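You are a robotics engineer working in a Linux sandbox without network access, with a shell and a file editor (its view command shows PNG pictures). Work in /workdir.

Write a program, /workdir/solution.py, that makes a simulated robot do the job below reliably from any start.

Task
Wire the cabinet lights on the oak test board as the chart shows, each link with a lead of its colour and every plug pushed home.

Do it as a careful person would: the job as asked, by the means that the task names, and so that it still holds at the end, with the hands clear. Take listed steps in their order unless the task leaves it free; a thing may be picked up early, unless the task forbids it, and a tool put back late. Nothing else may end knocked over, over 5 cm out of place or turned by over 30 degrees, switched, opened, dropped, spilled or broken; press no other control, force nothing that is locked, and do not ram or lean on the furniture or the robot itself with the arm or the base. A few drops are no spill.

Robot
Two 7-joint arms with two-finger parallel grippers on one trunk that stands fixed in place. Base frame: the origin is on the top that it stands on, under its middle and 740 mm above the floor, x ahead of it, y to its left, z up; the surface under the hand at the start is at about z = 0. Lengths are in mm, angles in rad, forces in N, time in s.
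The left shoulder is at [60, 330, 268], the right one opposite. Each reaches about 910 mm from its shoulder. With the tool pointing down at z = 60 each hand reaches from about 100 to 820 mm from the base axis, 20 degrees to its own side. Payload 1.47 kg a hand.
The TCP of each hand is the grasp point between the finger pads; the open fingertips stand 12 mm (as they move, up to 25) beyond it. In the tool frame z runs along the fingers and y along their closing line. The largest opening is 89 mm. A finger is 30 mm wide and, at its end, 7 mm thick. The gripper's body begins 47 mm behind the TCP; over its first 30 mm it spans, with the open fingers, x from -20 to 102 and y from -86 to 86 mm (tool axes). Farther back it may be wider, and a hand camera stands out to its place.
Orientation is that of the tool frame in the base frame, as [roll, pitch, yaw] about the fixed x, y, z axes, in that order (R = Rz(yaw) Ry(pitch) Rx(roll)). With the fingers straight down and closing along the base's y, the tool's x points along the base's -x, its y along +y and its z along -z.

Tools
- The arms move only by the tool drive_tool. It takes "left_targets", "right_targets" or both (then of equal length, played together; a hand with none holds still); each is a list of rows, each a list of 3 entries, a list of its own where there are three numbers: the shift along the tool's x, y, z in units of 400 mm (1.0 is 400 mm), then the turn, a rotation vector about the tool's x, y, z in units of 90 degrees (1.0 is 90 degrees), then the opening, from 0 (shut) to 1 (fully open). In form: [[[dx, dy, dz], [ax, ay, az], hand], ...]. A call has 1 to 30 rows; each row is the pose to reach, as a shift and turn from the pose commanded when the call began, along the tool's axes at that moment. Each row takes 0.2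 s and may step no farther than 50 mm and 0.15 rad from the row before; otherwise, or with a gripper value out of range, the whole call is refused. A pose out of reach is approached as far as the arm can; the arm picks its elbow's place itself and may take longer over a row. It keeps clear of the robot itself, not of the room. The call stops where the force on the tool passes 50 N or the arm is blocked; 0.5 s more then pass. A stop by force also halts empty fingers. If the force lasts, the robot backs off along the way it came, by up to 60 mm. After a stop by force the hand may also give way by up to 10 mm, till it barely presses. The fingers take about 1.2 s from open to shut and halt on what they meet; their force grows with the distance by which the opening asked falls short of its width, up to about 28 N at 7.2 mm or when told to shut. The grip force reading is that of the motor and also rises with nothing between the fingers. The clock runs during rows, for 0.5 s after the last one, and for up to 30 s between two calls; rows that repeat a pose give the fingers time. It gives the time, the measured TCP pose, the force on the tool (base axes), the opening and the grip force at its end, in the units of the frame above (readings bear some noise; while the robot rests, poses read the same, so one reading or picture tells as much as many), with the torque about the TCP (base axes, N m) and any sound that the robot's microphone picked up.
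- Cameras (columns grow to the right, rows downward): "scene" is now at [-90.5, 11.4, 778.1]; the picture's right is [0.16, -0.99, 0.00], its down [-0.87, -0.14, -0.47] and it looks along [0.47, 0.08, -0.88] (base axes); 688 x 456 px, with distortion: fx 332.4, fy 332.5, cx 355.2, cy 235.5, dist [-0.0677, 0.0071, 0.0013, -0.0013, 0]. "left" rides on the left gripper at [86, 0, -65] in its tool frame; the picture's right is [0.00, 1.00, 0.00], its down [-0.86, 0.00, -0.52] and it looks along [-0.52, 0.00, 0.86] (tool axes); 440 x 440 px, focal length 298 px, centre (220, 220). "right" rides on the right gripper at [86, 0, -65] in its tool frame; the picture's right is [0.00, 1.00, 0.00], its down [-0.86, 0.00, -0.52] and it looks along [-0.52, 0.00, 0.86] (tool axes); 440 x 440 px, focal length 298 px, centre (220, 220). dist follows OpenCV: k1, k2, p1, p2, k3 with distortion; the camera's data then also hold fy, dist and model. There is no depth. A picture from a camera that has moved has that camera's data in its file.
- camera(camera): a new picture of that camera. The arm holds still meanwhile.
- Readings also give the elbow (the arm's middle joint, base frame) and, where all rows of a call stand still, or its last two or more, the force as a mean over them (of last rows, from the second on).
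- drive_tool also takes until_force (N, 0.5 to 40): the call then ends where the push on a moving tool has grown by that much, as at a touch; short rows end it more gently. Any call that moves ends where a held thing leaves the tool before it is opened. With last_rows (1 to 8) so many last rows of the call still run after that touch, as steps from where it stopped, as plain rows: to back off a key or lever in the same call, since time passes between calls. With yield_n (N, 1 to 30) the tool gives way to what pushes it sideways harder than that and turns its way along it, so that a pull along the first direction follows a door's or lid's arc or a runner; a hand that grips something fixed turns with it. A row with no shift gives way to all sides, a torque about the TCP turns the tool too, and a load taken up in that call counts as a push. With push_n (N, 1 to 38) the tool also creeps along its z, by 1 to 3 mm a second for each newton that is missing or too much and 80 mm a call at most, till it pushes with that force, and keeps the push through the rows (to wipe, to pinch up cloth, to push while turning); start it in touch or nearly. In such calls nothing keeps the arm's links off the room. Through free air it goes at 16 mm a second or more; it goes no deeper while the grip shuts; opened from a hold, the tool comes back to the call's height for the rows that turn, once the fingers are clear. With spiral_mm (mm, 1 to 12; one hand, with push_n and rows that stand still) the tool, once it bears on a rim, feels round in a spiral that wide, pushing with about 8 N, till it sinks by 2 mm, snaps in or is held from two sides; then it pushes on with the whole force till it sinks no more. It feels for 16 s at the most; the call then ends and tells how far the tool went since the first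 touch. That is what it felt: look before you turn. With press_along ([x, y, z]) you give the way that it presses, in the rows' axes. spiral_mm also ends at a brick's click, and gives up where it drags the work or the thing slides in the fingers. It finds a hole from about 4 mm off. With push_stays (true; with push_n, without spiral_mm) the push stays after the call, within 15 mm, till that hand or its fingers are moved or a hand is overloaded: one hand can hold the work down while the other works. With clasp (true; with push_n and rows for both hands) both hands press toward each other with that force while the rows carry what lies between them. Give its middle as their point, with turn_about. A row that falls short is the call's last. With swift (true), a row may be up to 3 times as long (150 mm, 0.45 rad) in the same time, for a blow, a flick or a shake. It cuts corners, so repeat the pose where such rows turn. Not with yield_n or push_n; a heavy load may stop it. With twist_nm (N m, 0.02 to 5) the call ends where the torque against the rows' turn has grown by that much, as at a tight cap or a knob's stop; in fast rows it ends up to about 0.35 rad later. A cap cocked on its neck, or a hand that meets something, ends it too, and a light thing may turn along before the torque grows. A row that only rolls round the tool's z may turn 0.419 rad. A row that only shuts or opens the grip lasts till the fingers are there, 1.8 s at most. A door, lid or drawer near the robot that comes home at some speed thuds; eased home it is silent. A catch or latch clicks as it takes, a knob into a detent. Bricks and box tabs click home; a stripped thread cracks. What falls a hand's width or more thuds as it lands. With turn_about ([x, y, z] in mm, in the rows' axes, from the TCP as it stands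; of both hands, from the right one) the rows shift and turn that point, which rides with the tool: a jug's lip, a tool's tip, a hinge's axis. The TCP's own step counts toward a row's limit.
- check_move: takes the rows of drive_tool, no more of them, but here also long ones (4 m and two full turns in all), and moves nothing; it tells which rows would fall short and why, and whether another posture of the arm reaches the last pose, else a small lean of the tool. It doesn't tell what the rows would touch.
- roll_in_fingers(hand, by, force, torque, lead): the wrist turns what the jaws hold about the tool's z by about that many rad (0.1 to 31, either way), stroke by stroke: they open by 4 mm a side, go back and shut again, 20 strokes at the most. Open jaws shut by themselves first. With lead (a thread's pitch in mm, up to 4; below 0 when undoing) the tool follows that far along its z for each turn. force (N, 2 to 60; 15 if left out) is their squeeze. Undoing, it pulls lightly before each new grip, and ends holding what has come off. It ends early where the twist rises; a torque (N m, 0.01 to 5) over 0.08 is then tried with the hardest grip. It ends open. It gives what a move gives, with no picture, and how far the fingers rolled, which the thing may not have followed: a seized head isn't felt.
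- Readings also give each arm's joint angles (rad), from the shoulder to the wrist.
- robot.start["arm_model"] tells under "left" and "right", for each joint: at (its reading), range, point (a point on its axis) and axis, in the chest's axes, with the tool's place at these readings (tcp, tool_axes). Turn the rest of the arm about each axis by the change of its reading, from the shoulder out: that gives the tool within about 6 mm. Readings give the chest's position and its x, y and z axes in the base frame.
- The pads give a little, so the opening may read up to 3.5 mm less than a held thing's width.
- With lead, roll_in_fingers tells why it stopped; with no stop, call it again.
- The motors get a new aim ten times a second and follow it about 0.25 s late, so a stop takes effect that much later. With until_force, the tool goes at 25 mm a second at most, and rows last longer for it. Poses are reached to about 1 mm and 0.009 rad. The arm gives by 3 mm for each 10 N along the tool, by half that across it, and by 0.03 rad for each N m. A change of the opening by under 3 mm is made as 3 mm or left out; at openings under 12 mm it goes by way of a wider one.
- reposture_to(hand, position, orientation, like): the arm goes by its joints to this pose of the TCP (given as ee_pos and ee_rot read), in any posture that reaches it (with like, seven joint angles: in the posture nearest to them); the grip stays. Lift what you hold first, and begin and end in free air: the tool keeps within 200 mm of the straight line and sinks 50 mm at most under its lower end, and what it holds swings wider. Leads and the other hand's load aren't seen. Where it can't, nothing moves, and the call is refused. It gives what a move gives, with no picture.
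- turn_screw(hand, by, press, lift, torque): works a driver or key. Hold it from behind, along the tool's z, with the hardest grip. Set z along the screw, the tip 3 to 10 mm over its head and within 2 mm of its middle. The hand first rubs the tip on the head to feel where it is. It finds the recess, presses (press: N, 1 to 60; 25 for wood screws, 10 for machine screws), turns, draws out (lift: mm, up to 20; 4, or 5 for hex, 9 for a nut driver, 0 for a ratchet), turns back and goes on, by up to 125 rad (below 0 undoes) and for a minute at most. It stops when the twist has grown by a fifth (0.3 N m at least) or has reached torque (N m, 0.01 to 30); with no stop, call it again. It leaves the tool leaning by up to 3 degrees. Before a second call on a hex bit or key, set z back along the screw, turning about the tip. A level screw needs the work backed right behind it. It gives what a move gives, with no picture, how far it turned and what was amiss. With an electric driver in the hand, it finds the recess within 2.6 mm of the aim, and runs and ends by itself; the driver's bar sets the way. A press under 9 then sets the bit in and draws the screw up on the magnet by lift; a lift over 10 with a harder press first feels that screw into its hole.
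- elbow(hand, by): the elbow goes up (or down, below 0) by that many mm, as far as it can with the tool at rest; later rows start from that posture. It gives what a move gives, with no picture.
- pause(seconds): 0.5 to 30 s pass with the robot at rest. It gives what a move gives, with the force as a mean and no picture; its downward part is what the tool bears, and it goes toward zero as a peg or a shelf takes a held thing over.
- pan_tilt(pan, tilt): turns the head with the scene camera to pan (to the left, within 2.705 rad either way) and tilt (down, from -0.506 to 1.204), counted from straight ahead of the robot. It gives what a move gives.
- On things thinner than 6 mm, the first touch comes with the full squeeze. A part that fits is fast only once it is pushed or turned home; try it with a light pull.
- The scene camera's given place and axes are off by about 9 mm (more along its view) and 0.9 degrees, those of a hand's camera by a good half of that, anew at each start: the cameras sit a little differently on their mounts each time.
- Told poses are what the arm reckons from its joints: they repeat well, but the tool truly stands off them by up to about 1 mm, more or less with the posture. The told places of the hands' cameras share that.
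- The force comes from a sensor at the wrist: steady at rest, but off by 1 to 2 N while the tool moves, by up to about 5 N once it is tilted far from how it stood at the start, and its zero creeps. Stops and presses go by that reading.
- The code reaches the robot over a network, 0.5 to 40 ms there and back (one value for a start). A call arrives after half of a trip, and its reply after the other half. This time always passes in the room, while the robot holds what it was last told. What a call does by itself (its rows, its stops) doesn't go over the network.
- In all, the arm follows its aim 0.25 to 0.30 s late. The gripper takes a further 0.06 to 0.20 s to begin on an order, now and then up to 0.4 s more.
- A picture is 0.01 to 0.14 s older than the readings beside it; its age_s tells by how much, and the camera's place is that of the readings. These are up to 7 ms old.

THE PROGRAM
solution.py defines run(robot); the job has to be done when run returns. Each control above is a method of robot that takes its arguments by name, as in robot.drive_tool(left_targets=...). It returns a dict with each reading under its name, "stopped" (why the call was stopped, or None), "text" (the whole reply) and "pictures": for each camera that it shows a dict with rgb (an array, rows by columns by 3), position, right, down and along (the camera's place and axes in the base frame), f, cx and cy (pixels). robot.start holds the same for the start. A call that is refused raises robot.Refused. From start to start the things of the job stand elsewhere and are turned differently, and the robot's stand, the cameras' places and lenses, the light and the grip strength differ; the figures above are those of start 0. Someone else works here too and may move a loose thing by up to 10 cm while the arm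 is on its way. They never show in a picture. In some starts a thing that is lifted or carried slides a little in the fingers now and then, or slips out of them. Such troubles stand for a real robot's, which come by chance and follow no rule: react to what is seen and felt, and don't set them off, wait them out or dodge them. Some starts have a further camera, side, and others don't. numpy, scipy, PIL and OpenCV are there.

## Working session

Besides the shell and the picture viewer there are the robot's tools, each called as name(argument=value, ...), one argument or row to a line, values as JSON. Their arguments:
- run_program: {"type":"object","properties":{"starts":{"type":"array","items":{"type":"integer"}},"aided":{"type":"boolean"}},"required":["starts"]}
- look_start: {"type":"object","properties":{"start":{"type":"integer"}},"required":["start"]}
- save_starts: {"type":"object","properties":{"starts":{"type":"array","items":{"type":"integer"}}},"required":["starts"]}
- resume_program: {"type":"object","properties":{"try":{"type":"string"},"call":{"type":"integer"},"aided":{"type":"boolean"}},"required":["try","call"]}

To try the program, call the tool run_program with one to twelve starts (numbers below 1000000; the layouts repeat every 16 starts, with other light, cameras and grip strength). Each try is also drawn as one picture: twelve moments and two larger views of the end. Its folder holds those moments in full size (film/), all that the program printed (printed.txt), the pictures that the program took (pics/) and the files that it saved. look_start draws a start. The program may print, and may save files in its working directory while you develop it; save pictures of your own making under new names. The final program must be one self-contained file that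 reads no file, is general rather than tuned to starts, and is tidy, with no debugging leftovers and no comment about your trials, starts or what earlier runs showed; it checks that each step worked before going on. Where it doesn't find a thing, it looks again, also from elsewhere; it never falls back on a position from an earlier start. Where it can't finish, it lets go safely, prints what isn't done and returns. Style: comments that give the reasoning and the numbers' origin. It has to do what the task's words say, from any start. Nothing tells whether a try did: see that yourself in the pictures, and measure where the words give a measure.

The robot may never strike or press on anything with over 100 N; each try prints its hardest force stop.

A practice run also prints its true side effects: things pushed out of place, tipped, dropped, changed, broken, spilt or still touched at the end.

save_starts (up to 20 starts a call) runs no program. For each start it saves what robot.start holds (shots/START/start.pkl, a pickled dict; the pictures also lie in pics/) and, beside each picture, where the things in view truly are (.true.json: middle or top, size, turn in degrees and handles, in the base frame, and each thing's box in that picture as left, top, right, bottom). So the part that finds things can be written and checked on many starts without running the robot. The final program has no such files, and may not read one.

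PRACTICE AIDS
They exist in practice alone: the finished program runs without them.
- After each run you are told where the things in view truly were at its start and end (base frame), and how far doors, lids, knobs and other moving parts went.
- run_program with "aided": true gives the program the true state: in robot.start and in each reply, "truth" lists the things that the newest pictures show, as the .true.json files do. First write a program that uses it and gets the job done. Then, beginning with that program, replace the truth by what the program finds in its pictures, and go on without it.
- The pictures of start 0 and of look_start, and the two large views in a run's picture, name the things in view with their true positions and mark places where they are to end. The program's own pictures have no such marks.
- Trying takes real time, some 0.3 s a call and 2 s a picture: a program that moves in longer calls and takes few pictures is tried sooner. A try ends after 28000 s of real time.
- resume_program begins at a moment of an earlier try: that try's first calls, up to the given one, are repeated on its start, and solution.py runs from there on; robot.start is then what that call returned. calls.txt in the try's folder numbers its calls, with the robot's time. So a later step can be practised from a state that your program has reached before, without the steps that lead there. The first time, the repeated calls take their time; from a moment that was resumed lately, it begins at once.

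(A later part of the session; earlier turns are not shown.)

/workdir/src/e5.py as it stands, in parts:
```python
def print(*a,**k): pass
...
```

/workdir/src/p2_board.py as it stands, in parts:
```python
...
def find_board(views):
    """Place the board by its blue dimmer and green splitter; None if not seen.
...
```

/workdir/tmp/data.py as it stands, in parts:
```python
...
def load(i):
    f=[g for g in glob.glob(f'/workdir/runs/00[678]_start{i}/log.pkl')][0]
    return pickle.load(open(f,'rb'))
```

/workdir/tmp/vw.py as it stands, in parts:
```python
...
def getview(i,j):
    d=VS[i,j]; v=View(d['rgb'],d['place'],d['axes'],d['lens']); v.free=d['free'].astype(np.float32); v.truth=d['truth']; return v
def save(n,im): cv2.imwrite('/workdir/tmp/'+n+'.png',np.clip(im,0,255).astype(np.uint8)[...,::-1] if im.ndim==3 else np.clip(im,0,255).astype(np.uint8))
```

View /workdir/tmp/a.png

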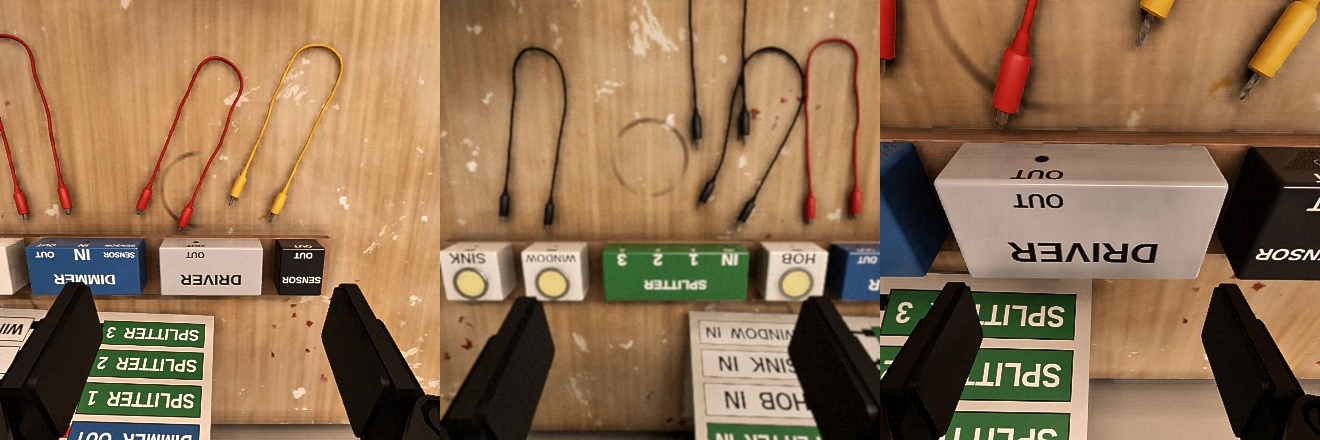

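```bash
cd /workdir && ls -la . src tmp runs | head -120 && cat src/p1_base.py
```

```text
.:
total 36
drwxr-xr-x  8 agent agent 4096 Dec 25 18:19 .
drwxr-xr-x 22 root  root  4096 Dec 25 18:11 ..
drwxr-xr-x  2 agent agent 4096 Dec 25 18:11 pics
drwxr-xr-x 22 agent agent 4096 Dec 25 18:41 runs
drwxr-xr-x 18 agent agent 4096 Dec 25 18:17 shots
-rw-r--r--  1 agent agent 4023 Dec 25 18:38 solution.py
drwxr-xr-x  2 agent agent 4096 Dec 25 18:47 src
drwxr-xr-x  3 agent agent 4096 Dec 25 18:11 start0
drwxr-xr-x  2 agent agent 4096 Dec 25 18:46 tmp

runs:
total 88
drwxr-xr-x 22 agent agent 4096 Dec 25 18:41 .
drwxr-xr-x  8 agent agent 4096 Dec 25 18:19 ..
drwxr-xr-x  4 agent agent 4096 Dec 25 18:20 002_start0
drwxr-xr-x  4 agent agent 4096 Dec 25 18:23 003_start0
drwxr-xr-x  4 agent agent 4096 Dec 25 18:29 004_start0
drwxr-xr-x  4 agent agent 4096 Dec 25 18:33 005_start0
drwxr-xr-x  4 agent agent 4096 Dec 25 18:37 006_start0
drwxr-xr-x  4 agent agent 4096 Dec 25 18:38 006_start13
drwxr-xr-x  4 agent agent 4096 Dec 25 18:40 007_start1
drwxr-xr-x  4 agent agent 4096 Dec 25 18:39 007_start2
drwxr-xr-x  4 agent agent 4096 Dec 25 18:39 007_start3
drwxr-xr-x  4 agent agent 4096 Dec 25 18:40 007_start4
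drwxr-xr-x  4 agent agent 4096 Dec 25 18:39 007_start5
drwxr-xr-x  4 agent agent 4096 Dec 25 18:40 007_start6
drwxr-xr-x  4 agent agent 4096 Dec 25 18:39 007_start7
drwxr-xr-x  4 agent agent 4096 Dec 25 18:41 008_start10
drwxr-xr-x  4 agent agent 4096 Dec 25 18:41 008_start11
drwxr-xr-x  4 agent agent 4096 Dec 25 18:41 008_start12
drwxr-xr-x  4 agent agent 4096 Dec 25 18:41 008_start14
drwxr-xr-x  4 agent agent 4096 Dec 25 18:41 008_start15
drwxr-xr-x  4 agent agent 4096 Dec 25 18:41 008_start8
drwxr-xr-x  4 agent agent 4096 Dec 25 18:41 008_start9

src:
total 52
drwxr-xr-x 2 agent agent 4096 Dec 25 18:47 .
drwxr-xr-x 8 agent agent 4096 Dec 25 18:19 ..
-rw-r--r-- 1 agent agent  897 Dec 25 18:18 e1.py
-rw-r--r-- 1 agent agent 1699 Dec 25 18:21 e2.py
-rw-r--r-- 1 agent agent  942 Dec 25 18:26 e3.py
-rw-r--r-- 1 agent agent 1168 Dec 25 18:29 e4.py
-rw-r--r-- 1 agent agent  645 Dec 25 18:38 e5.py
-rw-r--r-- 1 agent agent 3378 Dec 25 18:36 explib.py
-rw-r--r-- 1 agent agent 8985 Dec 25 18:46 p1_base.py
-rw-r--r-- 1 agent agent 5182 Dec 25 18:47 p2_board.py

tmp:
total 181480
drwxr-xr-x 2 agent agent      4096 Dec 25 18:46 .
drwxr-xr-x 8 agent agent      4096 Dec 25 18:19 ..
-rw-r--r-- 1 agent agent    984661 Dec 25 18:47 a.png
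-rw-r--r-- 1 agent agent   2379146 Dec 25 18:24 b.png
-rw-r--r-- 1 agent agent      2265 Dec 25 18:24 cal1.py
-rw-r--r-- 1 agent agent      2254 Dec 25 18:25 cal2.py
-rw-r--r-- 1 agent agent       145 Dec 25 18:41 data.py
-rw-r--r-- 1 agent agent      3903 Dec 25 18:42 fing.py
-rw-r--r-- 1 agent agent      1088 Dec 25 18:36 g.py
-rw-r--r-- 1 agent agent       176 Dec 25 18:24 he_left.npy
-rw-r--r-- 1 agent agent       176 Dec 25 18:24 he_right.npy
-rw-r--r-- 1 agent agent      1170 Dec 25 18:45 mk.py
-rw-r--r-- 1 agent agent   2034142 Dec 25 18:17 sc0.png
-rw-r--r-- 1 agent agent   2116020 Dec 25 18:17 sc1.png
-rw-r--r-- 1 agent agent   2094342 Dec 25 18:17 sc2.png
-rw-r--r-- 1 agent agent   2105894 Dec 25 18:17 sc3.png
-rw-r--r-- 1 agent agent       964 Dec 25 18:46 t2.py
-rw-r--r-- 1 agent agent       174 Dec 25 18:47 v.py
-rw-r--r-- 1 agent agent 174054702 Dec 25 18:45 views.pkl
-rw-r--r-- 1 agent agent       449 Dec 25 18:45 vw.py
import itertools

import cv2
import numpy as np
from scipy.ndimage import gaussian_filter1d, map_coordinates, maximum_filter
from scipy.optimize import least_squares, minimize
from scipy.spatial.transform import Rotation

# ---------------------------------------------------------------------------
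# The job and the things (lengths in mm, angles in rad, forces in N)
# ---------------------------------------------------------------------------

# The chart's rows: socket, colour of the lead, socket.
CHART = (
    ("SENSOR OUT", "yellow", "DIMMER SENSOR"),
    ("DRIVER OUT", "red", "DIMMER IN"),
    ("DIMMER OUT", "red", "SPLITTER IN"),
    ("SPLITTER 1", "black", "HOB IN"),
    ("SPLITTER 2", "black", "SINK IN"),
    ("SPLITTER 3", "black", "WINDOW IN"),
)
COLOURS = ("yellow", "red", "black")

# The board's own frame: u leads from the modules' common front into them, v
# along the board to the left. These sizes were triangulated in close pictures.
SOCKET_V = {
    "SENSOR OUT": 404.0, "DRIVER OUT": 269.0, "DIMMER SENSOR": 175.0,
    "DIMMER IN": 129.0, "DIMMER OUT": 83.0, "HOB IN": 0.0, "SPLITTER IN": -85.0,
    "SPLITTER 1": -129.0, "SPLITTER 2": -173.0, "SPLITTER 3": -217.0,
    "WINDOW IN": -304.0, "SINK IN": -405.0,
}
SOCKET_COLOUR = {name: colour for a, colour, b in CHART for name in (a, b)}
SOCKET_Z = 36.0
DIMMER_V, SPLITTER_V, BOARD_V = (60.0, 198.0), (-242.0, -62.0), (-455.0, 448.0)
BOARD_TOP, MODULE_TOP, MODULE_DEPTH = 18.0, 58.0, 64.0
BOARD_LIP = 4.0                   # the oak stands out so far before the modules

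# A plug: tapered sleeve, round body, pin. Its place is the middle of its body.
BODY_RADIUS = 6.5
BODY_HALF = 14.0
SLEEVE_END = 24.0                 # the cord begins so far behind the middle
PIN_LENGTH = {"yellow": 14.0, "red": 10.0, "black": 14.0}
PIN_RADIUS = {"yellow": 1.75, "red": 2.75, "black": 1.75}
CORD_RADIUS = 2.0


# ---------------------------------------------------------------------------
# Small geometry
# ---------------------------------------------------------------------------

def heading(yaw):
    """Level unit vectors along a yaw and to the left of it."""
    c, s = np.cos(yaw), np.sin(yaw)
    return np.array([c, s]), np.array([-s, c])


def wrap(angle):
    return (angle + np.pi) % (2 * np.pi) - np.pi


def at_height(xy, z):
    xy = np.asarray(xy, float)
    return np.concatenate([xy, np.broadcast_to(z, xy.shape[:-1])[..., None]], -1)


def tool_axes(yaw=0.0, tilt=0.0):
    """Fingers down, camera at the back; a tilt swings the fingertips forward."""
    return Rotation.from_euler("ZY", [yaw, np.pi - tilt]).as_matrix()


def fingertip(opening):
    """How far the fingertips stand beyond the TCP: they swing on 55 mm links."""
    return np.sqrt(55.0 ** 2 - (opening / 2 - 9.0) ** 2) - 30.0


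def sample(image, uv):
    """Bilinear look-up at (column, row) positions; 0 outside the image."""
    return map_coordinates(image, [uv[..., 1], uv[..., 0]], order=1)


# ---------------------------------------------------------------------------
# The hand cameras
# ---------------------------------------------------------------------------

# The nominal mount in the tool frame, from the robot's description.
MOUNT_PLACE = np.array([86.0, 0.0, -65.0])
MOUNT_AXES = (Rotation.from_euler("y", -0.5435).as_matrix()
              @ np.array([[0.0, -1, 0], [1, 0, 0], [0, 0, 1]]))

# Straight stretches of a finger's outline: from, to, outward, number of points.
# In tool axes, y counted from the pad's face and z from the fingertip.
FINGER_EDGES = (
    ((16.1, 3.0, -1.7), (16.1, 6.0, -1.7), (0, 0, 1), 4),
    ((16.1, 7.0, -4.5), (16.1, 7.0, -16.5), (0, 1, 0), 8),
    ((9.5, 0.2, -0.45), (-10.5, 0.2, -0.45), (0, -1, 0), 10),
    ((-14.5, 0.2, -7.5), (-14.5, 0.2, -35.5), (0, -1, 0), 12),
)
# Boxes that hold a finger and its links, in the same measure: x, y, z ranges.
FINGER_BOXES = (
    ((-17, 17), (-1, 8), (-45, 1)),
    ((-16, 16), (0, 14), (-50, -17)),
    ((-18, 18), (3, 26), (-75, -38)),
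    ((-18, 18), (10, 60), (-75, -52)),
)


def on_finger(points, opening, side):
    return (points + [0, opening / 2, fingertip(opening)]) * [1, side, 1]


class View:
    """A picture with its camera's place and axes in some frame."""

    def __init__(self, rgb, place, axes, lens):
        self.rgb = np.asarray(rgb, np.float32)
        self.place, self.axes, self.lens = place, axes, lens
        self.free = np.ones(self.rgb.shape[:2], np.float32)   # 0 on the fingers

    def project(self, points):
        f, cx, cy = self.lens
        q = (np.asarray(points, float) - self.place) @ self.axes
        return q[..., :2] / np.maximum(q[..., 2:], 1.0) * f + [cx - 0.5, cy - 0.5]

    def look_up(self, points):
        """Colours at a grid of points, and whether each is in free view."""
        uv = self.project(points).astype(np.float32)
        rgb = cv2.remap(self.rgb, uv, None, cv2.INTER_LINEAR, borderMode=cv2.BORDER_REPLICATE)
        return rgb, cv2.remap(self.free, uv, None, cv2.INTER_LINEAR) > 0.99

    def at_level(self, points, z):
        """Where the lines of sight through these points meet the height z."""
        way = np.asarray(points, float) - self.place
        return (self.place + way * (z - self.place[2]) / way[..., 2:])[..., :2]


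def mount_pose(error):
    """The camera in the tool frame, given its shift and turn off the nominal."""
    return MOUNT_PLACE + error[:3], MOUNT_AXES @ Rotation.from_rotvec(error[3:6]).as_matrix()


def finger_outline(opening, error, lens):
    """Pixels along both fingers' outlines, with their outward normals."""
    points, ahead, outside = [], [], []
    for side, (a, b, out, count) in itertools.product((1, -1), FINGER_EDGES):
        line = np.linspace(a, b, count)
        points.append(on_finger(line, opening, side))
        ahead.append(on_finger(line + 0.01 * np.subtract(b, a), opening, side))
        outside.append(on_finger(line + 0.1 * np.array(out), opening, side))
    view = View(np.zeros((1, 1, 3)), *mount_pose(error), lens)
    p, q, o = (view.project(np.vstack(v)) for v in (points, ahead, outside))
    normal = (q - p)[:, ::-1] * [1, -1]
    normal *= np.sign(((o - p) * normal).sum(1))[:, None]
    return p, normal / np.linalg.norm(normal, axis=1)[:, None]


def fit_mount(shots, lens):
    """Find how a hand camera really sits, from its black fingers' outlines.

    shots holds (rgb, opening) pairs. Gives the mount's error (shift, turn, and
    by how many pixels blur eats into the fingers) and the share of the outline
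    that agrees with it.
    """
    shots = [(np.asarray(rgb, np.float32).max(2), opening) for rgb, opening in shots]

    # A shift of up to 20 mm first, by the brightness step across the outline.
    steps = np.arange(-20.0, 20.1)
    shifts = np.array(list(itertools.product(steps, steps, steps[::4]))) @ MOUNT_AXES.T
    contrast = np.zeros(len(shifts))
    for grey, opening in shots:
        soft = cv2.GaussianBlur(np.minimum(grey, 90), (0, 0), 1.5)
        points = np.vstack([on_finger(np.linspace(a, b, n // 2), opening, side)
                            for side in (1, -1) for a, b, _, n in FINGER_EDGES])
        normal = finger_outline(opening, np.zeros(6), lens)[1][::2]
        uv = View(grey, MOUNT_PLACE, MOUNT_AXES, lens).project(points - shifts[:, None])
        contrast += (sample(soft, uv + 3 * normal) - sample(soft, uv - 3 * normal)).sum(1)
    error = np.r_[shifts[contrast.argmax()], np.zeros(4)]

    def misfit(e, seen):
        off = []
        for (_, opening), (edge, sharp) in zip(shots, seen):
            p, normal = finger_outline(opening, e, lens)
            off.append((((edge - p) * normal).sum(1) + e[6])[sharp])
        return np.concatenate(off + [e[:3] / 10, e[3:6] / 0.01, e[6:]])

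    for reach in (6, 3, 2):
        across = np.arange(-reach - 4, reach + 4.1, 0.25)
        seen = []
        for grey, opening in shots:
            p, normal = finger_outline(opening, error, lens)
            profile = sample(grey, p[:, None] + normal[:, None] * across[:, None])
            rise = gaussian_filter1d(profile, 4, axis=1, order=1)
            rise = (rise * (np.roll(profile, 12, 1) < 70))[:, 16:-16]
            seen.append((p + normal * across[16:-16][rise.argmax(1), None], rise.max(1) > 1.5))
        error = least_squares(misfit, error, args=(seen,), loss="soft_l1", f_scale=0.4).x
    agreeing = (np.abs(misfit(error, seen)[:-7]) < 1.0).sum()
    return error, agreeing / sum(len(edge) for edge, _ in seen)


def finger_mask(opening, error, lens, shape):
    """1 where the picture is free of the hand's own fingers."""
    free = np.ones(shape, np.float32)
    view = View(np.zeros((1, 1, 3)), *mount_pose(error), lens)
    for side, box in itertools.product((1, -1), FINGER_BOXES):
        corners = on_finger(np.array(list(itertools.product(*box)), float), opening, side)
        cv2.fillConvexPoly(free, cv2.convexHull(view.project(corners).round().astype(np.int32)), 0)
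    return cv2.erode(free, np.ones((3, 3)))
```

```bash
cd /workdir && cat src/p2_board.py && cat tmp/vw.py tmp/data.py tmp/mk.py tmp/t2.py && cat src/explib.py
```

```text
# ---------------------------------------------------------------------------
# Finding the board and its sockets
# ---------------------------------------------------------------------------

class Board:
    """The board's place: the origin of its frame in the base frame, and its yaw."""

    def __init__(self, origin, yaw):
        self.origin, self.yaw = np.asarray(origin, float), float(yaw)
        self.into, self.along = heading(self.yaw)

    def point(self, u, v):
        return self.origin + np.multiply.outer(u, self.into) + np.multiply.outer(v, self.along)

    def uv(self, xy):
        offset = np.asarray(xy)[..., :2] - self.origin
        return offset @ self.into, offset @ self.along

    def socket(self, name):
        return self.point(0.0, SOCKET_V[name])

    def covers(self, xy, margin=0.0):
        """Whether points lie on the board or behind it."""
        u, v = self.uv(xy)
        return (u > -BOARD_LIP - margin) & (v > BOARD_V[0] - margin) & (v < BOARD_V[1] + margin)


def find_board(views):
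    """Place the board by its blue dimmer and green splitter; None if not seen.

    The chart shows the same colours, but never as two such blocks in a row
    with bare oak before them.
    """
    probes = []
    for view in views:
        r, g, b = np.moveaxis(cv2.GaussianBlur(view.rgb, (0, 0), 1.5), 2, 0)
        light = r + g + b + 30
        blue = np.clip((b - r) / light / 0.12, 0, 1) * (b > g)
        green = np.clip((g - np.maximum(r, b)) / light / 0.08, 0, 1)
        for tint, (v0, v1) in ((blue, DIMMER_V), (green, SPLITTER_V)):
            run = np.linspace(v0 + 5, v1 - 5, 10)
            inside = ([(u, v, MODULE_TOP) for u in (6, 25, MODULE_DEPTH - 5) for v in run]
                      + [(0, v, BOARD_TOP + 8) for v in run])
            outside = ([(u, v, z) for u, z in ((-BOARD_LIP, 8), (-25, 0)) for v in run]
                       + [(u, v, MODULE_TOP) for u in (5, 20, 35, 50) for v in (v0 - 9, v1 + 9)]
                       + [(0, v, z) for z in (28, 38, 48) for v in (v0 - 6, v1 + 6)])
            probes.append((view, tint * view.free, np.array(inside), np.array(outside)))

    def fit(origins, yaw):
        """The share of the two blocks that is seen in its colour, 0 to 1."""
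        into, along = heading(yaw)
        shares = []
        for view, tint, *groups in probes:
            within, around = (
                sample(tint, view.project(at_height(
                    origins[:, None] + g[:, :1] * into + g[:, 1:2] * along, g[:, 2]))).mean(1)
                for g in groups)
            shares.append(within - around)
        return np.reshape(shares, (len(views), 2, -1)).max(0).mean(0)

    origins = np.array(list(itertools.product(np.arange(380.0, 660, 9), np.arange(-260.0, 260, 9))))
    tries = [(fit(origins, yaw), yaw) for yaw in np.arange(-0.3, 0.31, 0.05)]
    shares, yaw = max(tries, key=lambda t: t[0].max())
    first = np.r_[origins[shares.argmax()], yaw * 200]
    best = minimize(lambda p: -fit(p[None, :2], p[2] / 200)[0], first, method="Nelder-Mead",
                    options={"initial_simplex": first + np.vstack([np.zeros(3), 5 * np.eye(3)])})
    return Board(best.x[:2], best.x[2] / 200) if -best.fun > 0.5 else None


def find_socket(view, board, name, reach):
    """A socket's place on the table's plan, sought within reach of the board's.

    It shows as a black hole with something lighter all round it: its metal rim.
    """
    step, hole = 0.25, PIN_RADIUS[SOCKET_COLOUR[name]]
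    half = int((reach + 5) / step)
    dz, dv = np.mgrid[-half:half + 1, -half:half + 1] * step
    face = at_height(board.point(0 * dv, SOCKET_V[name] + dv), SOCKET_Z + dz)
    rgb, free = view.look_up(face)
    grey = np.sqrt(rgb.mean(2) + 4)
    ky, kx = np.mgrid[-18:19, -18:19] * step
    radius, sector = np.hypot(kx, ky), np.floor(np.arctan2(ky, kx) / (np.pi / 3)) % 6

    def mean_over(mask):
        return cv2.filter2D(grey, -1, (mask / mask.sum()).astype(np.float32))

    rim = np.array([mean_over((np.abs(radius - hole - 0.8) < 0.4) & (sector == k)) for k in range(6)])
    score = (rim.min(0) + rim.mean(0)) / 2 - mean_over(radius < hole - 0.3)
    usable = (np.hypot(dv, dz) <= reach) & (cv2.erode(free.astype(np.uint8), np.ones((37, 37))) > 0)
    score = np.where(usable, score, 0)
    peak = np.unravel_index(score.argmax(), score.shape)
    off_peak = np.hypot(dv - dv[peak], dz - dz[peak])
    if score[peak] < 0.35 or not usable[off_peak < 1.0].all():
        return None
    weight = np.maximum(score - 0.7 * score[peak], 0) * (off_peak < 2.5)
    return view.at_level(np.average(face.reshape(-1, 3), 0, weight.ravel()), SOCKET_Z)


def fit_board(board, sightings):
    """The board's place that suits (socket, place) sightings best, and each one's miss."""
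    v = np.array([SOCKET_V[name] for name, _ in sightings])
    seen = np.array([place for _, place in sightings])

    def miss(p):
        return (Board(p[:2], p[2]).point(0 * v, v) - seen).ravel()

    p = least_squares(miss, np.r_[board.origin, board.yaw], x_scale=[1, 1, 0.003],
                      loss="soft_l1", f_scale=1.0).x
    return Board(p[:2], p[2]), np.hypot(*miss(p).reshape(-1, 2).T)
import pickle,glob
for f in sorted(glob.glob('/workdir/src/p[1-4]_*.py')): exec(open(f).read())
VS=pickle.load(open('/workdir/tmp/views.pkl','rb'))
def getview(i,j):
    d=VS[i,j]; v=View(d['rgb'],d['place'],d['axes'],d['lens']); v.free=d['free'].astype(np.float32); v.truth=d['truth']; return v
def save(n,im): cv2.imwrite('/workdir/tmp/'+n+'.png',np.clip(im,0,255).astype(np.uint8)[...,::-1] if im.ndim==3 else np.clip(im,0,255).astype(np.uint8))
import pickle, glob
def load(i):
    f=[g for g in glob.glob(f'/workdir/runs/00[678]_start{i}/log.pkl')][0]
    return pickle.load(open(f,'rb'))
import sys; sys.path.insert(0,'/workdir/tmp')
from data import *
exec(open('/workdir/src/p1_base.py').read())
out={}
for i in range(16):
    L=load(i)
    for k,h in enumerate(('left','right')):
        p=L[1+k][2]; lens=(p['f'],p['cx'],p['cy'])
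        e,q=fit_mount([(L[j+k][2]['rgb'],L[j+k][3][h+'_opening']) for j in(1,3,5)],lens)
        st,p=L[5+k][3],L[5+k][2]; R=Rotation.from_euler('xyz',st[h+'_ee_rot']).as_matrix()
        c,A=mount_pose(e); Rc=np.stack([p['right'],p['down'],p['along']],1)
        dc=Rc.T@(st[h+'_ee_pos']+R@c-p['position']); dR=MOUNT_AXES.T@A
        if i<4 or q<0.8: print(i,h,e[:3].round(1),np.degrees(e[3:6]).round(2),e[6].round(2),round(q,2))
        for j in range(1+k,15,2):
            p=L[j][2]; Rc=np.stack([p['right'],p['down'],p['along']],1)
            out[i,j]=dict(rgb=p['rgb'],place=p['position']+Rc@dc,axes=Rc@dR,lens=lens,free=finger_mask(L[j][3][h+'_opening'],e,lens,(440,440))>0,truth=L[j][3].get('truth'))
pickle.dump(out,open('/workdir/tmp/views.pkl','wb'))
print(np.allclose(tool_axes(0.3,0.2),Rotation.from_euler('z',0.3).as_matrix()@Rotation.from_euler('y',-0.2).as_matrix()@np.diag([-1,1,-1])),MOUNT_AXES.round(3))
exec(open('/workdir/tmp/vw.py').read())
import time
D={n:[] for n in SOCKET_V}; B={}
for i in range(16):
    t=time.time()
    b0=b=find_board([getview(i,7),getview(i,8)]); t=time.time()-t
    for reach in (8,3):
        S=[];exp=0
        for j in range(9,15):
            v=getview(i,j)
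            for n in SOCKET_V:
                if abs(b.socket(n)[1]-v.place[1])<85:
                    exp+=1
                    p=find_socket(v,b,n,reach)
                    if p is not None: S.append((n,p))
        b,miss=fit_board(b,S)
    B[i]=(b.origin,b.yaw)
    for (n,p),m in zip(S,miss): u,v=b.uv(p); D[n].append((u,v))
    print(i,b.origin.round(1),round(np.degrees(b.yaw),2),'coarse err',(b0.origin-b.origin).round(1),round(np.degrees(b0.yaw-b.yaw),2),len(S),exp,'miss',np.median(miss).round(2),miss.max().round(2),'t %.1f'%t)
for n,d in D.items(): print(n,len(d),np.mean(d,0).round(2),np.std(d,0).round(2))
pickle.dump(B,open('/workdir/tmp/boards.pkl','wb'))
import numpy as np, cv2, time, pickle
from scipy.spatial.transform import Rotation as Rot
def down(yaw=0., tilt=0.):
    R0=np.array([[-1.,0,0],[0,1,0],[0,0,-1]])
    return Rot.from_euler('z',yaw).as_matrix()@Rot.from_euler('y',-tilt).as_matrix()@R0
class Bot:
    def __init__(s,robot):
        s.r=robot; s.last=robot.start; s.grip={h:robot.start[h+'_opening']/89 for h in('left','right')}
        s.log=[]
    def pose(s,h):
        return np.array(s.last[h+'_ee_pos'],float), Rot.from_euler('xyz',s.last[h+'_ee_rot']).as_matrix()
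    def take(s,r,show=False):
        if 'left_ee_pos' in r: s.last=r
        if show: print(r['text'], list(r.get('pictures',{})))
        return r
    def rows(s,h,p,R,step=40,g=None,n=None):
        p0,R0=s.pose(h)
        if R is None: R=R0
        d=R0.T@(np.array(p,float)-p0); a=Rot.from_matrix(R0.T@R).as_rotvec()
        if n is None: n=max(1,int(np.ceil(max(np.linalg.norm(d)/step,np.linalg.norm(a)/0.13))))
        if g is not None: s.grip[h]=g
        return [[list(d*k/n/400),list(a*k/n/(np.pi/2)),min(1,s.grip[h])] for k in range(1,n+1)]
    def go(s,h,p,R=None,step=40,g=None,show=False,n=None,**kw):
        t=time.time()
        r=s.take(s.r.drive_tool(**{h+'_targets':s.rows(h,p,R,step,g,n)},**kw),show)
        print(h,'go',np.round(p,1),'->',r[h+'_ee_pos'],r[h+'_ee_rot'],'F',r[h+'_force'],'op',r[h+'_opening'],r[h+'_gripper_force'],'stop',r['stopped'],'t',r['t'],'real %.1f'%(time.time()-t))
        return r
    def shut(s,h,g,show=False):
        s.grip[h]=g
        r=s.take(s.r.drive_tool(**{h+'_targets':[[[0,0,0],[0,0,0],g]]}),show)
        print(h,'grip',g,r[h+'_ee_pos'],'F',r[h+'_force'],'op',r[h+'_opening'],r[h+'_gripper_force'],r['stopped'],'t',r['t'])
        return r
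    def cam(s,c,tag=''):
        t=time.time()
        r=s.r.camera(camera=c)
        s.take(r)
        s.log.append((tag,c,r['pictures'][c],{k:v for k,v in s.last.items() if k not in('pictures',)}))
        print('pic',len(s.log)-1,tag,c,'real %.1f'%(time.time()-t))
        return r
    def save(s): pickle.dump(s.log,open('log.pkl','wb'))
    def fine(s,h,p,R,n=3,tol=0.25):
        for i in range(n):
            p0,R0=s.pose(h)
            if np.linalg.norm(p0-p)<tol and Rot.from_matrix(R0.T@R).magnitude()<0.004: break
            s.go(h,p,R)
    def rel(s,h,d,n=1,show=False,**kw):
        p0,R0=s.pose(h); d=R0.T@np.array(d,float)
        r=s.take(s.r.drive_tool(**{h+'_targets':[[list(d*k/n/400),[0,0,0],s.grip[h]] for k in range(1,n+1)]},**kw),show)
        extra=[l for l in r['text'].split('\n') if not l.startswith(('left','right','chest','head','t:'))]
        print(h,'rel',r[h+'_ee_pos'],r[h+'_ee_rot'],'F',r[h+'_force'],r[h+'_ft_torque'],'op',r[h+'_opening'],'t',r['t'],[e[:150] for e in extra],[k for k in r if not k.startswith(('left','right','chest','head'))][4:])
        return r
    def both(s,pl,Rl,pr,Rr,g=None):
        n=max(len(s.rows('left',pl,Rl,45)),len(s.rows('right',pr,Rr,45)))
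        r=s.take(s.r.drive_tool(left_targets=s.rows('left',pl,Rl,g=g,n=n),right_targets=s.rows('right',pr,Rr,g=g,n=n)))
        print('both',r['left_ee_pos'],r['right_ee_pos'],r['left_elbow'],r['right_elbow'],r['left_joint angles'],r['right_joint angles'],r['stopped'])
    def grips(s,g):
        s.grip={'left':g,'right':g}
        row=[[[0,0,0],[0,0,0],g]]
        s.take(s.r.drive_tool(left_targets=row,right_targets=row))
```

```bash
cd /workdir && cat src/e5.py && cat tmp/g.py && ls runs/008_start11 runs/008_start11/pics | head -60 && python3 -c "
import pickle
d=pickle.load(open('tmp/views.pkl','rb'))
import json
print(json.dumps(d[3,7]['truth'],default=str)[:2500])"
```

```text
def print(*a,**k): pass
def run(robot):
    b=Bot(robot)
    def cam(c,tag):
        r=b.cam(c,tag); b.log[-1][3]['truth']=r.get('truth')
    b.both([260,330,250],down(0,-0.3),[260,-330,250],down(0,-0.3))
    cam('scene','scene')
    for g in (1,0.6,0.3):
        b.grips(g); cam('left','fing'); cam('right','fing')
    b.both([383,230,313],down(0,-0.3),[383,-230,313],down(0,-0.3),g=1)
    b.grips(1)
    cam('left','over'); cam('right','over')
    for yl,yr in ((380,-60),(230,-200),(80,-340)):
        b.both([470,yl,110],down(0,0.15),[470,yr,110],down(0,0.15))
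        b.grips(1)
        cam('left','sock'); cam('right','sock')
    b.save()
import pickle, cv2, numpy as np
def ray(p,u,v):
    K=np.array([[p['f'],0,p['cx']],[0,p.get('fy',p['f']),p['cy']],[0,0,1]])
    n=cv2.undistortPoints(np.array([[[u,v]]],float),K,np.array(p.get('dist',np.zeros(5))))[0,0]
    return p['right']*n[0]+p['down']*n[1]+p['along']
def hit(p,u,v,z=0):
    d=ray(p,u,v); return (p['position']+d*(z-p['position'][2])/d[2]).round(0)
P=lambda i:pickle.load(open(f'shots/{i}/start.pkl','rb'))['pictures']['scene']
p=P(0); print('table 0',hit(p,206,92),hit(p,568,135),hit(p,645,444),hit(p,72,343))
p=P(2); print('table 2',hit(p,141,596-456),hit(p,521,565-456),hit(p,650,814-456),hit(p,68,905-456))
p=P(12); print('table 12',hit(p,76,134),hit(p,522,72))
p=P(5); print('table 5',hit(p,1205-688,124),hit(p,747-688,404))
p=P(13); print('table 13',hit(p,1276-688,153),hit(p,1317-688,455))
p=P(3); print('table 3',hit(p,1368-688,762-456))
p=P(7)
for nm,(u,v) in dict(br=(880,490),tl=(295,17),tr=(935,47)).items():
    print(nm,[hit(p,170+u/3.4,10+v/3.4,z).tolist() for z in (0,200,250,300)])
print(hit(p,170+50/3.4,10+528/3.4),hit(p,170+1328/3.4,10+685/3.4))
runs/008_start11:
calls.txt
film
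film.png
log.pkl
pics
printed.txt
solution.py

runs/008_start11/pics:
000_left.json
000_left.png
000_right.json
000_right.png
000_scene.json
000_scene.png
002_scene.json
002_scene.png
004_left.json
004_left.png
005_right.json
005_right.png
007_left.json
007_left.png
008_right.json
008_right.png
010_left.json
010_left.png
011_right.json
011_right.png
015_left.json
015_left.png
016_right.json
016_right.png
019_left.json
019_left.png
020_right.json
020_right.png
024_left.json
024_left.png
025_right.json
025_right.png
028_left.json
028_left.png
029_right.json
029_right.png
[{"name": "yellow lead", "centre": [311.0, 221.0, 3.0], "corners": [[394.0, 164.0, 7.0], [412.0, 221.0, 7.0], [251.0, 266.0, 2.0], [237.0, 218.0, 2.0]], "top_z": 7.0}, {"name": "yellow plug", "centre": [435.0, 214.0, 7.0], "size": [13.0, 13.0, 52.0], "yaw": -107.0, "tilt": 90, "foot_top_z": [0.0, 13.0]}, {"name": "yellow plug", "centre": [417.0, 157.0, 7.0], "size": [13.0, 13.0, 52.0], "yaw": -107.0, "tilt": 90, "foot_top_z": [0.0, 13.0]}, {"name": "red lead", "centre": [307.0, 107.0, 3.0], "corners": [[390.0, 51.0, 7.0], [408.0, 108.0, 7.0], [241.0, 150.0, 2.0], [226.0, 111.0, 2.0]], "top_z": 7.0}, {"name": "red plug", "centre": [428.0, 102.0, 7.0], "size": [13.0, 13.0, 48.0], "yaw": -107.0, "tilt": 90, "foot_top_z": [0.0, 13.0]}, {"name": "red plug", "centre": [411.0, 45.0, 7.0], "size": [13.0, 13.0, 48.0], "yaw": -107.0, "tilt": 90, "foot_top_z": [0.0, 13.0]}, {"name": "red lead", "centre": [272.0, -89.0, 3.0], "corners": [[197.0, -113.0, 2.0], [369.0, -119.0, 7.0], [368.0, -59.0, 7.0], [197.0, -68.0, 2.0]], "top_z": 7.0}, {"name": "red plug", "centre": [390.0, -58.0, 7.0], "size": [13.0, 13.0, 48.0], "yaw": -89.0, "tilt": 90, "foot_top_z": [0.0, 13.0]}, {"name": "red plug", "centre": [390.0, -118.0, 7.0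], "size": [13.0, 13.0, 48.0], "yaw": -89.0, "tilt": 90, "foot_top_z": [0.0, 13.0]}, {"name": "black lead", "centre": [297.0, -196.0, 4.0], "corners": [[229.0, -235.0, 4.0], [398.0, -201.0, 7.0], [385.0, -158.0, 7.0], [222.0, -193.0, 2.0]], "top_z": 7.0}, {"name": "black plug", "centre": [408.0, -156.0, 7.0], "size": [13.0, 13.0, 52.0], "yaw": -83.0, "tilt": 90, "foot_top_z": [0.0, 13.0]}, {"name": "black plug", "centre": [422.0, -197.0, 7.0], "size": [13.0, 13.0, 52.0], "yaw": -81.0, "tilt": 88, "foot_top_z": [-1.0, 15.0]}, {"name": "black lead", "centre": [339.0, -231.0, 3.0], "corners": [[393.0, -315.0, 7.0], [433.0, -268.0, 7.0], [292.0, -171.0, 4.0], [265.0, -200.0, 3.0]], "top_z": 7.0}, {"name": "black plug", "centre": [452.0, -283.0, 7.0], "size": [13.0, 13.0, 52.0], "yaw": -128.0, "tilt": 90, "foot_top_z": [0.0, 13.0]}, {"name": "black plug", "centre": [412.0, -329.0, 7.0], "size": [13.0, 13.0, 52.0], "yaw": -127.0, "tilt": 90, "foot_top_z": [0.0, 13.0]}, {"name": "black lead", "centre": [298.0, -493.0, 3.0], "corners": [[239.0, -547.0, 2.0], [397.0, -479.0, 7.0], [371.0, -425.0, 7.0], [224.0, -506.0, 2.0]], "top_z": 7.0}]
```

View /workdir/start0/pics/000_scene.png

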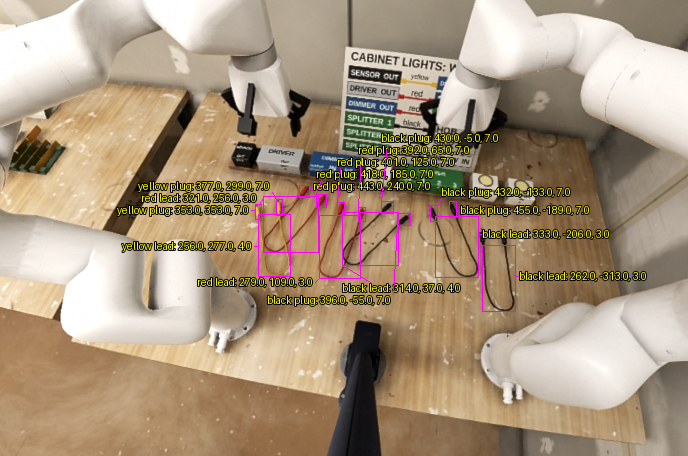

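```bash
cd /workdir && cat > tmp/v.py <<'E'
import sys; sys.path.insert(0,'/workdir/tmp')
from data import *
import cv2, numpy as np
exec(open('/workdir/tmp/vw.py').read())
B={}
tiles=[]
for i in range(16):
    L=load(i); p=L[0][2]
    t=[x for x in L[0][3]['truth'] if 'chart' in x['name']] if L[0][3].get('truth') else []
    b=find_board([getview(i,7),getview(i,8)])
    c=np.array([b.origin[0]+190,b.origin[1],150.])
    Rc=np.stack([p['right'],p['down'],p['along']],1); q=(c-p['position'])@Rc
    u,v=q[:2]/q[2]*p['f']+[p['cx'],p['cy']]
    M=np.array([[2.2,0,-2.2*u+220],[0,2.2,-2.2*v+165]])
    tiles.append(cv2.warpAffine(p['rgb'],M,(440,380),flags=cv2.INTER_CUBIC))
    print(i,t[:1],b.origin.round())
save('a',np.vstack([np.hstack(tiles[k*4:k*4+4]) for k in range(4)]))
E
python3 tmp/v.py
```

```text
0 [] [489.  36.]
1 [] [489. -62.]
2 [] [490. -62.]
3 [] [ 491. -108.]
4 [] [441.  37.]
5 [] [493.  39.]
6 [] [489. -12.]
7 [] [490.  86.]
8 [] [439.  38.]
9 [] [489. -62.]
10 [] [489. -61.]
11 [] [433. -65.]
12 [] [442. -63.]
13 [] [488.  87.]
14 [] [488. -62.]
15 [] [490.  38.]
```

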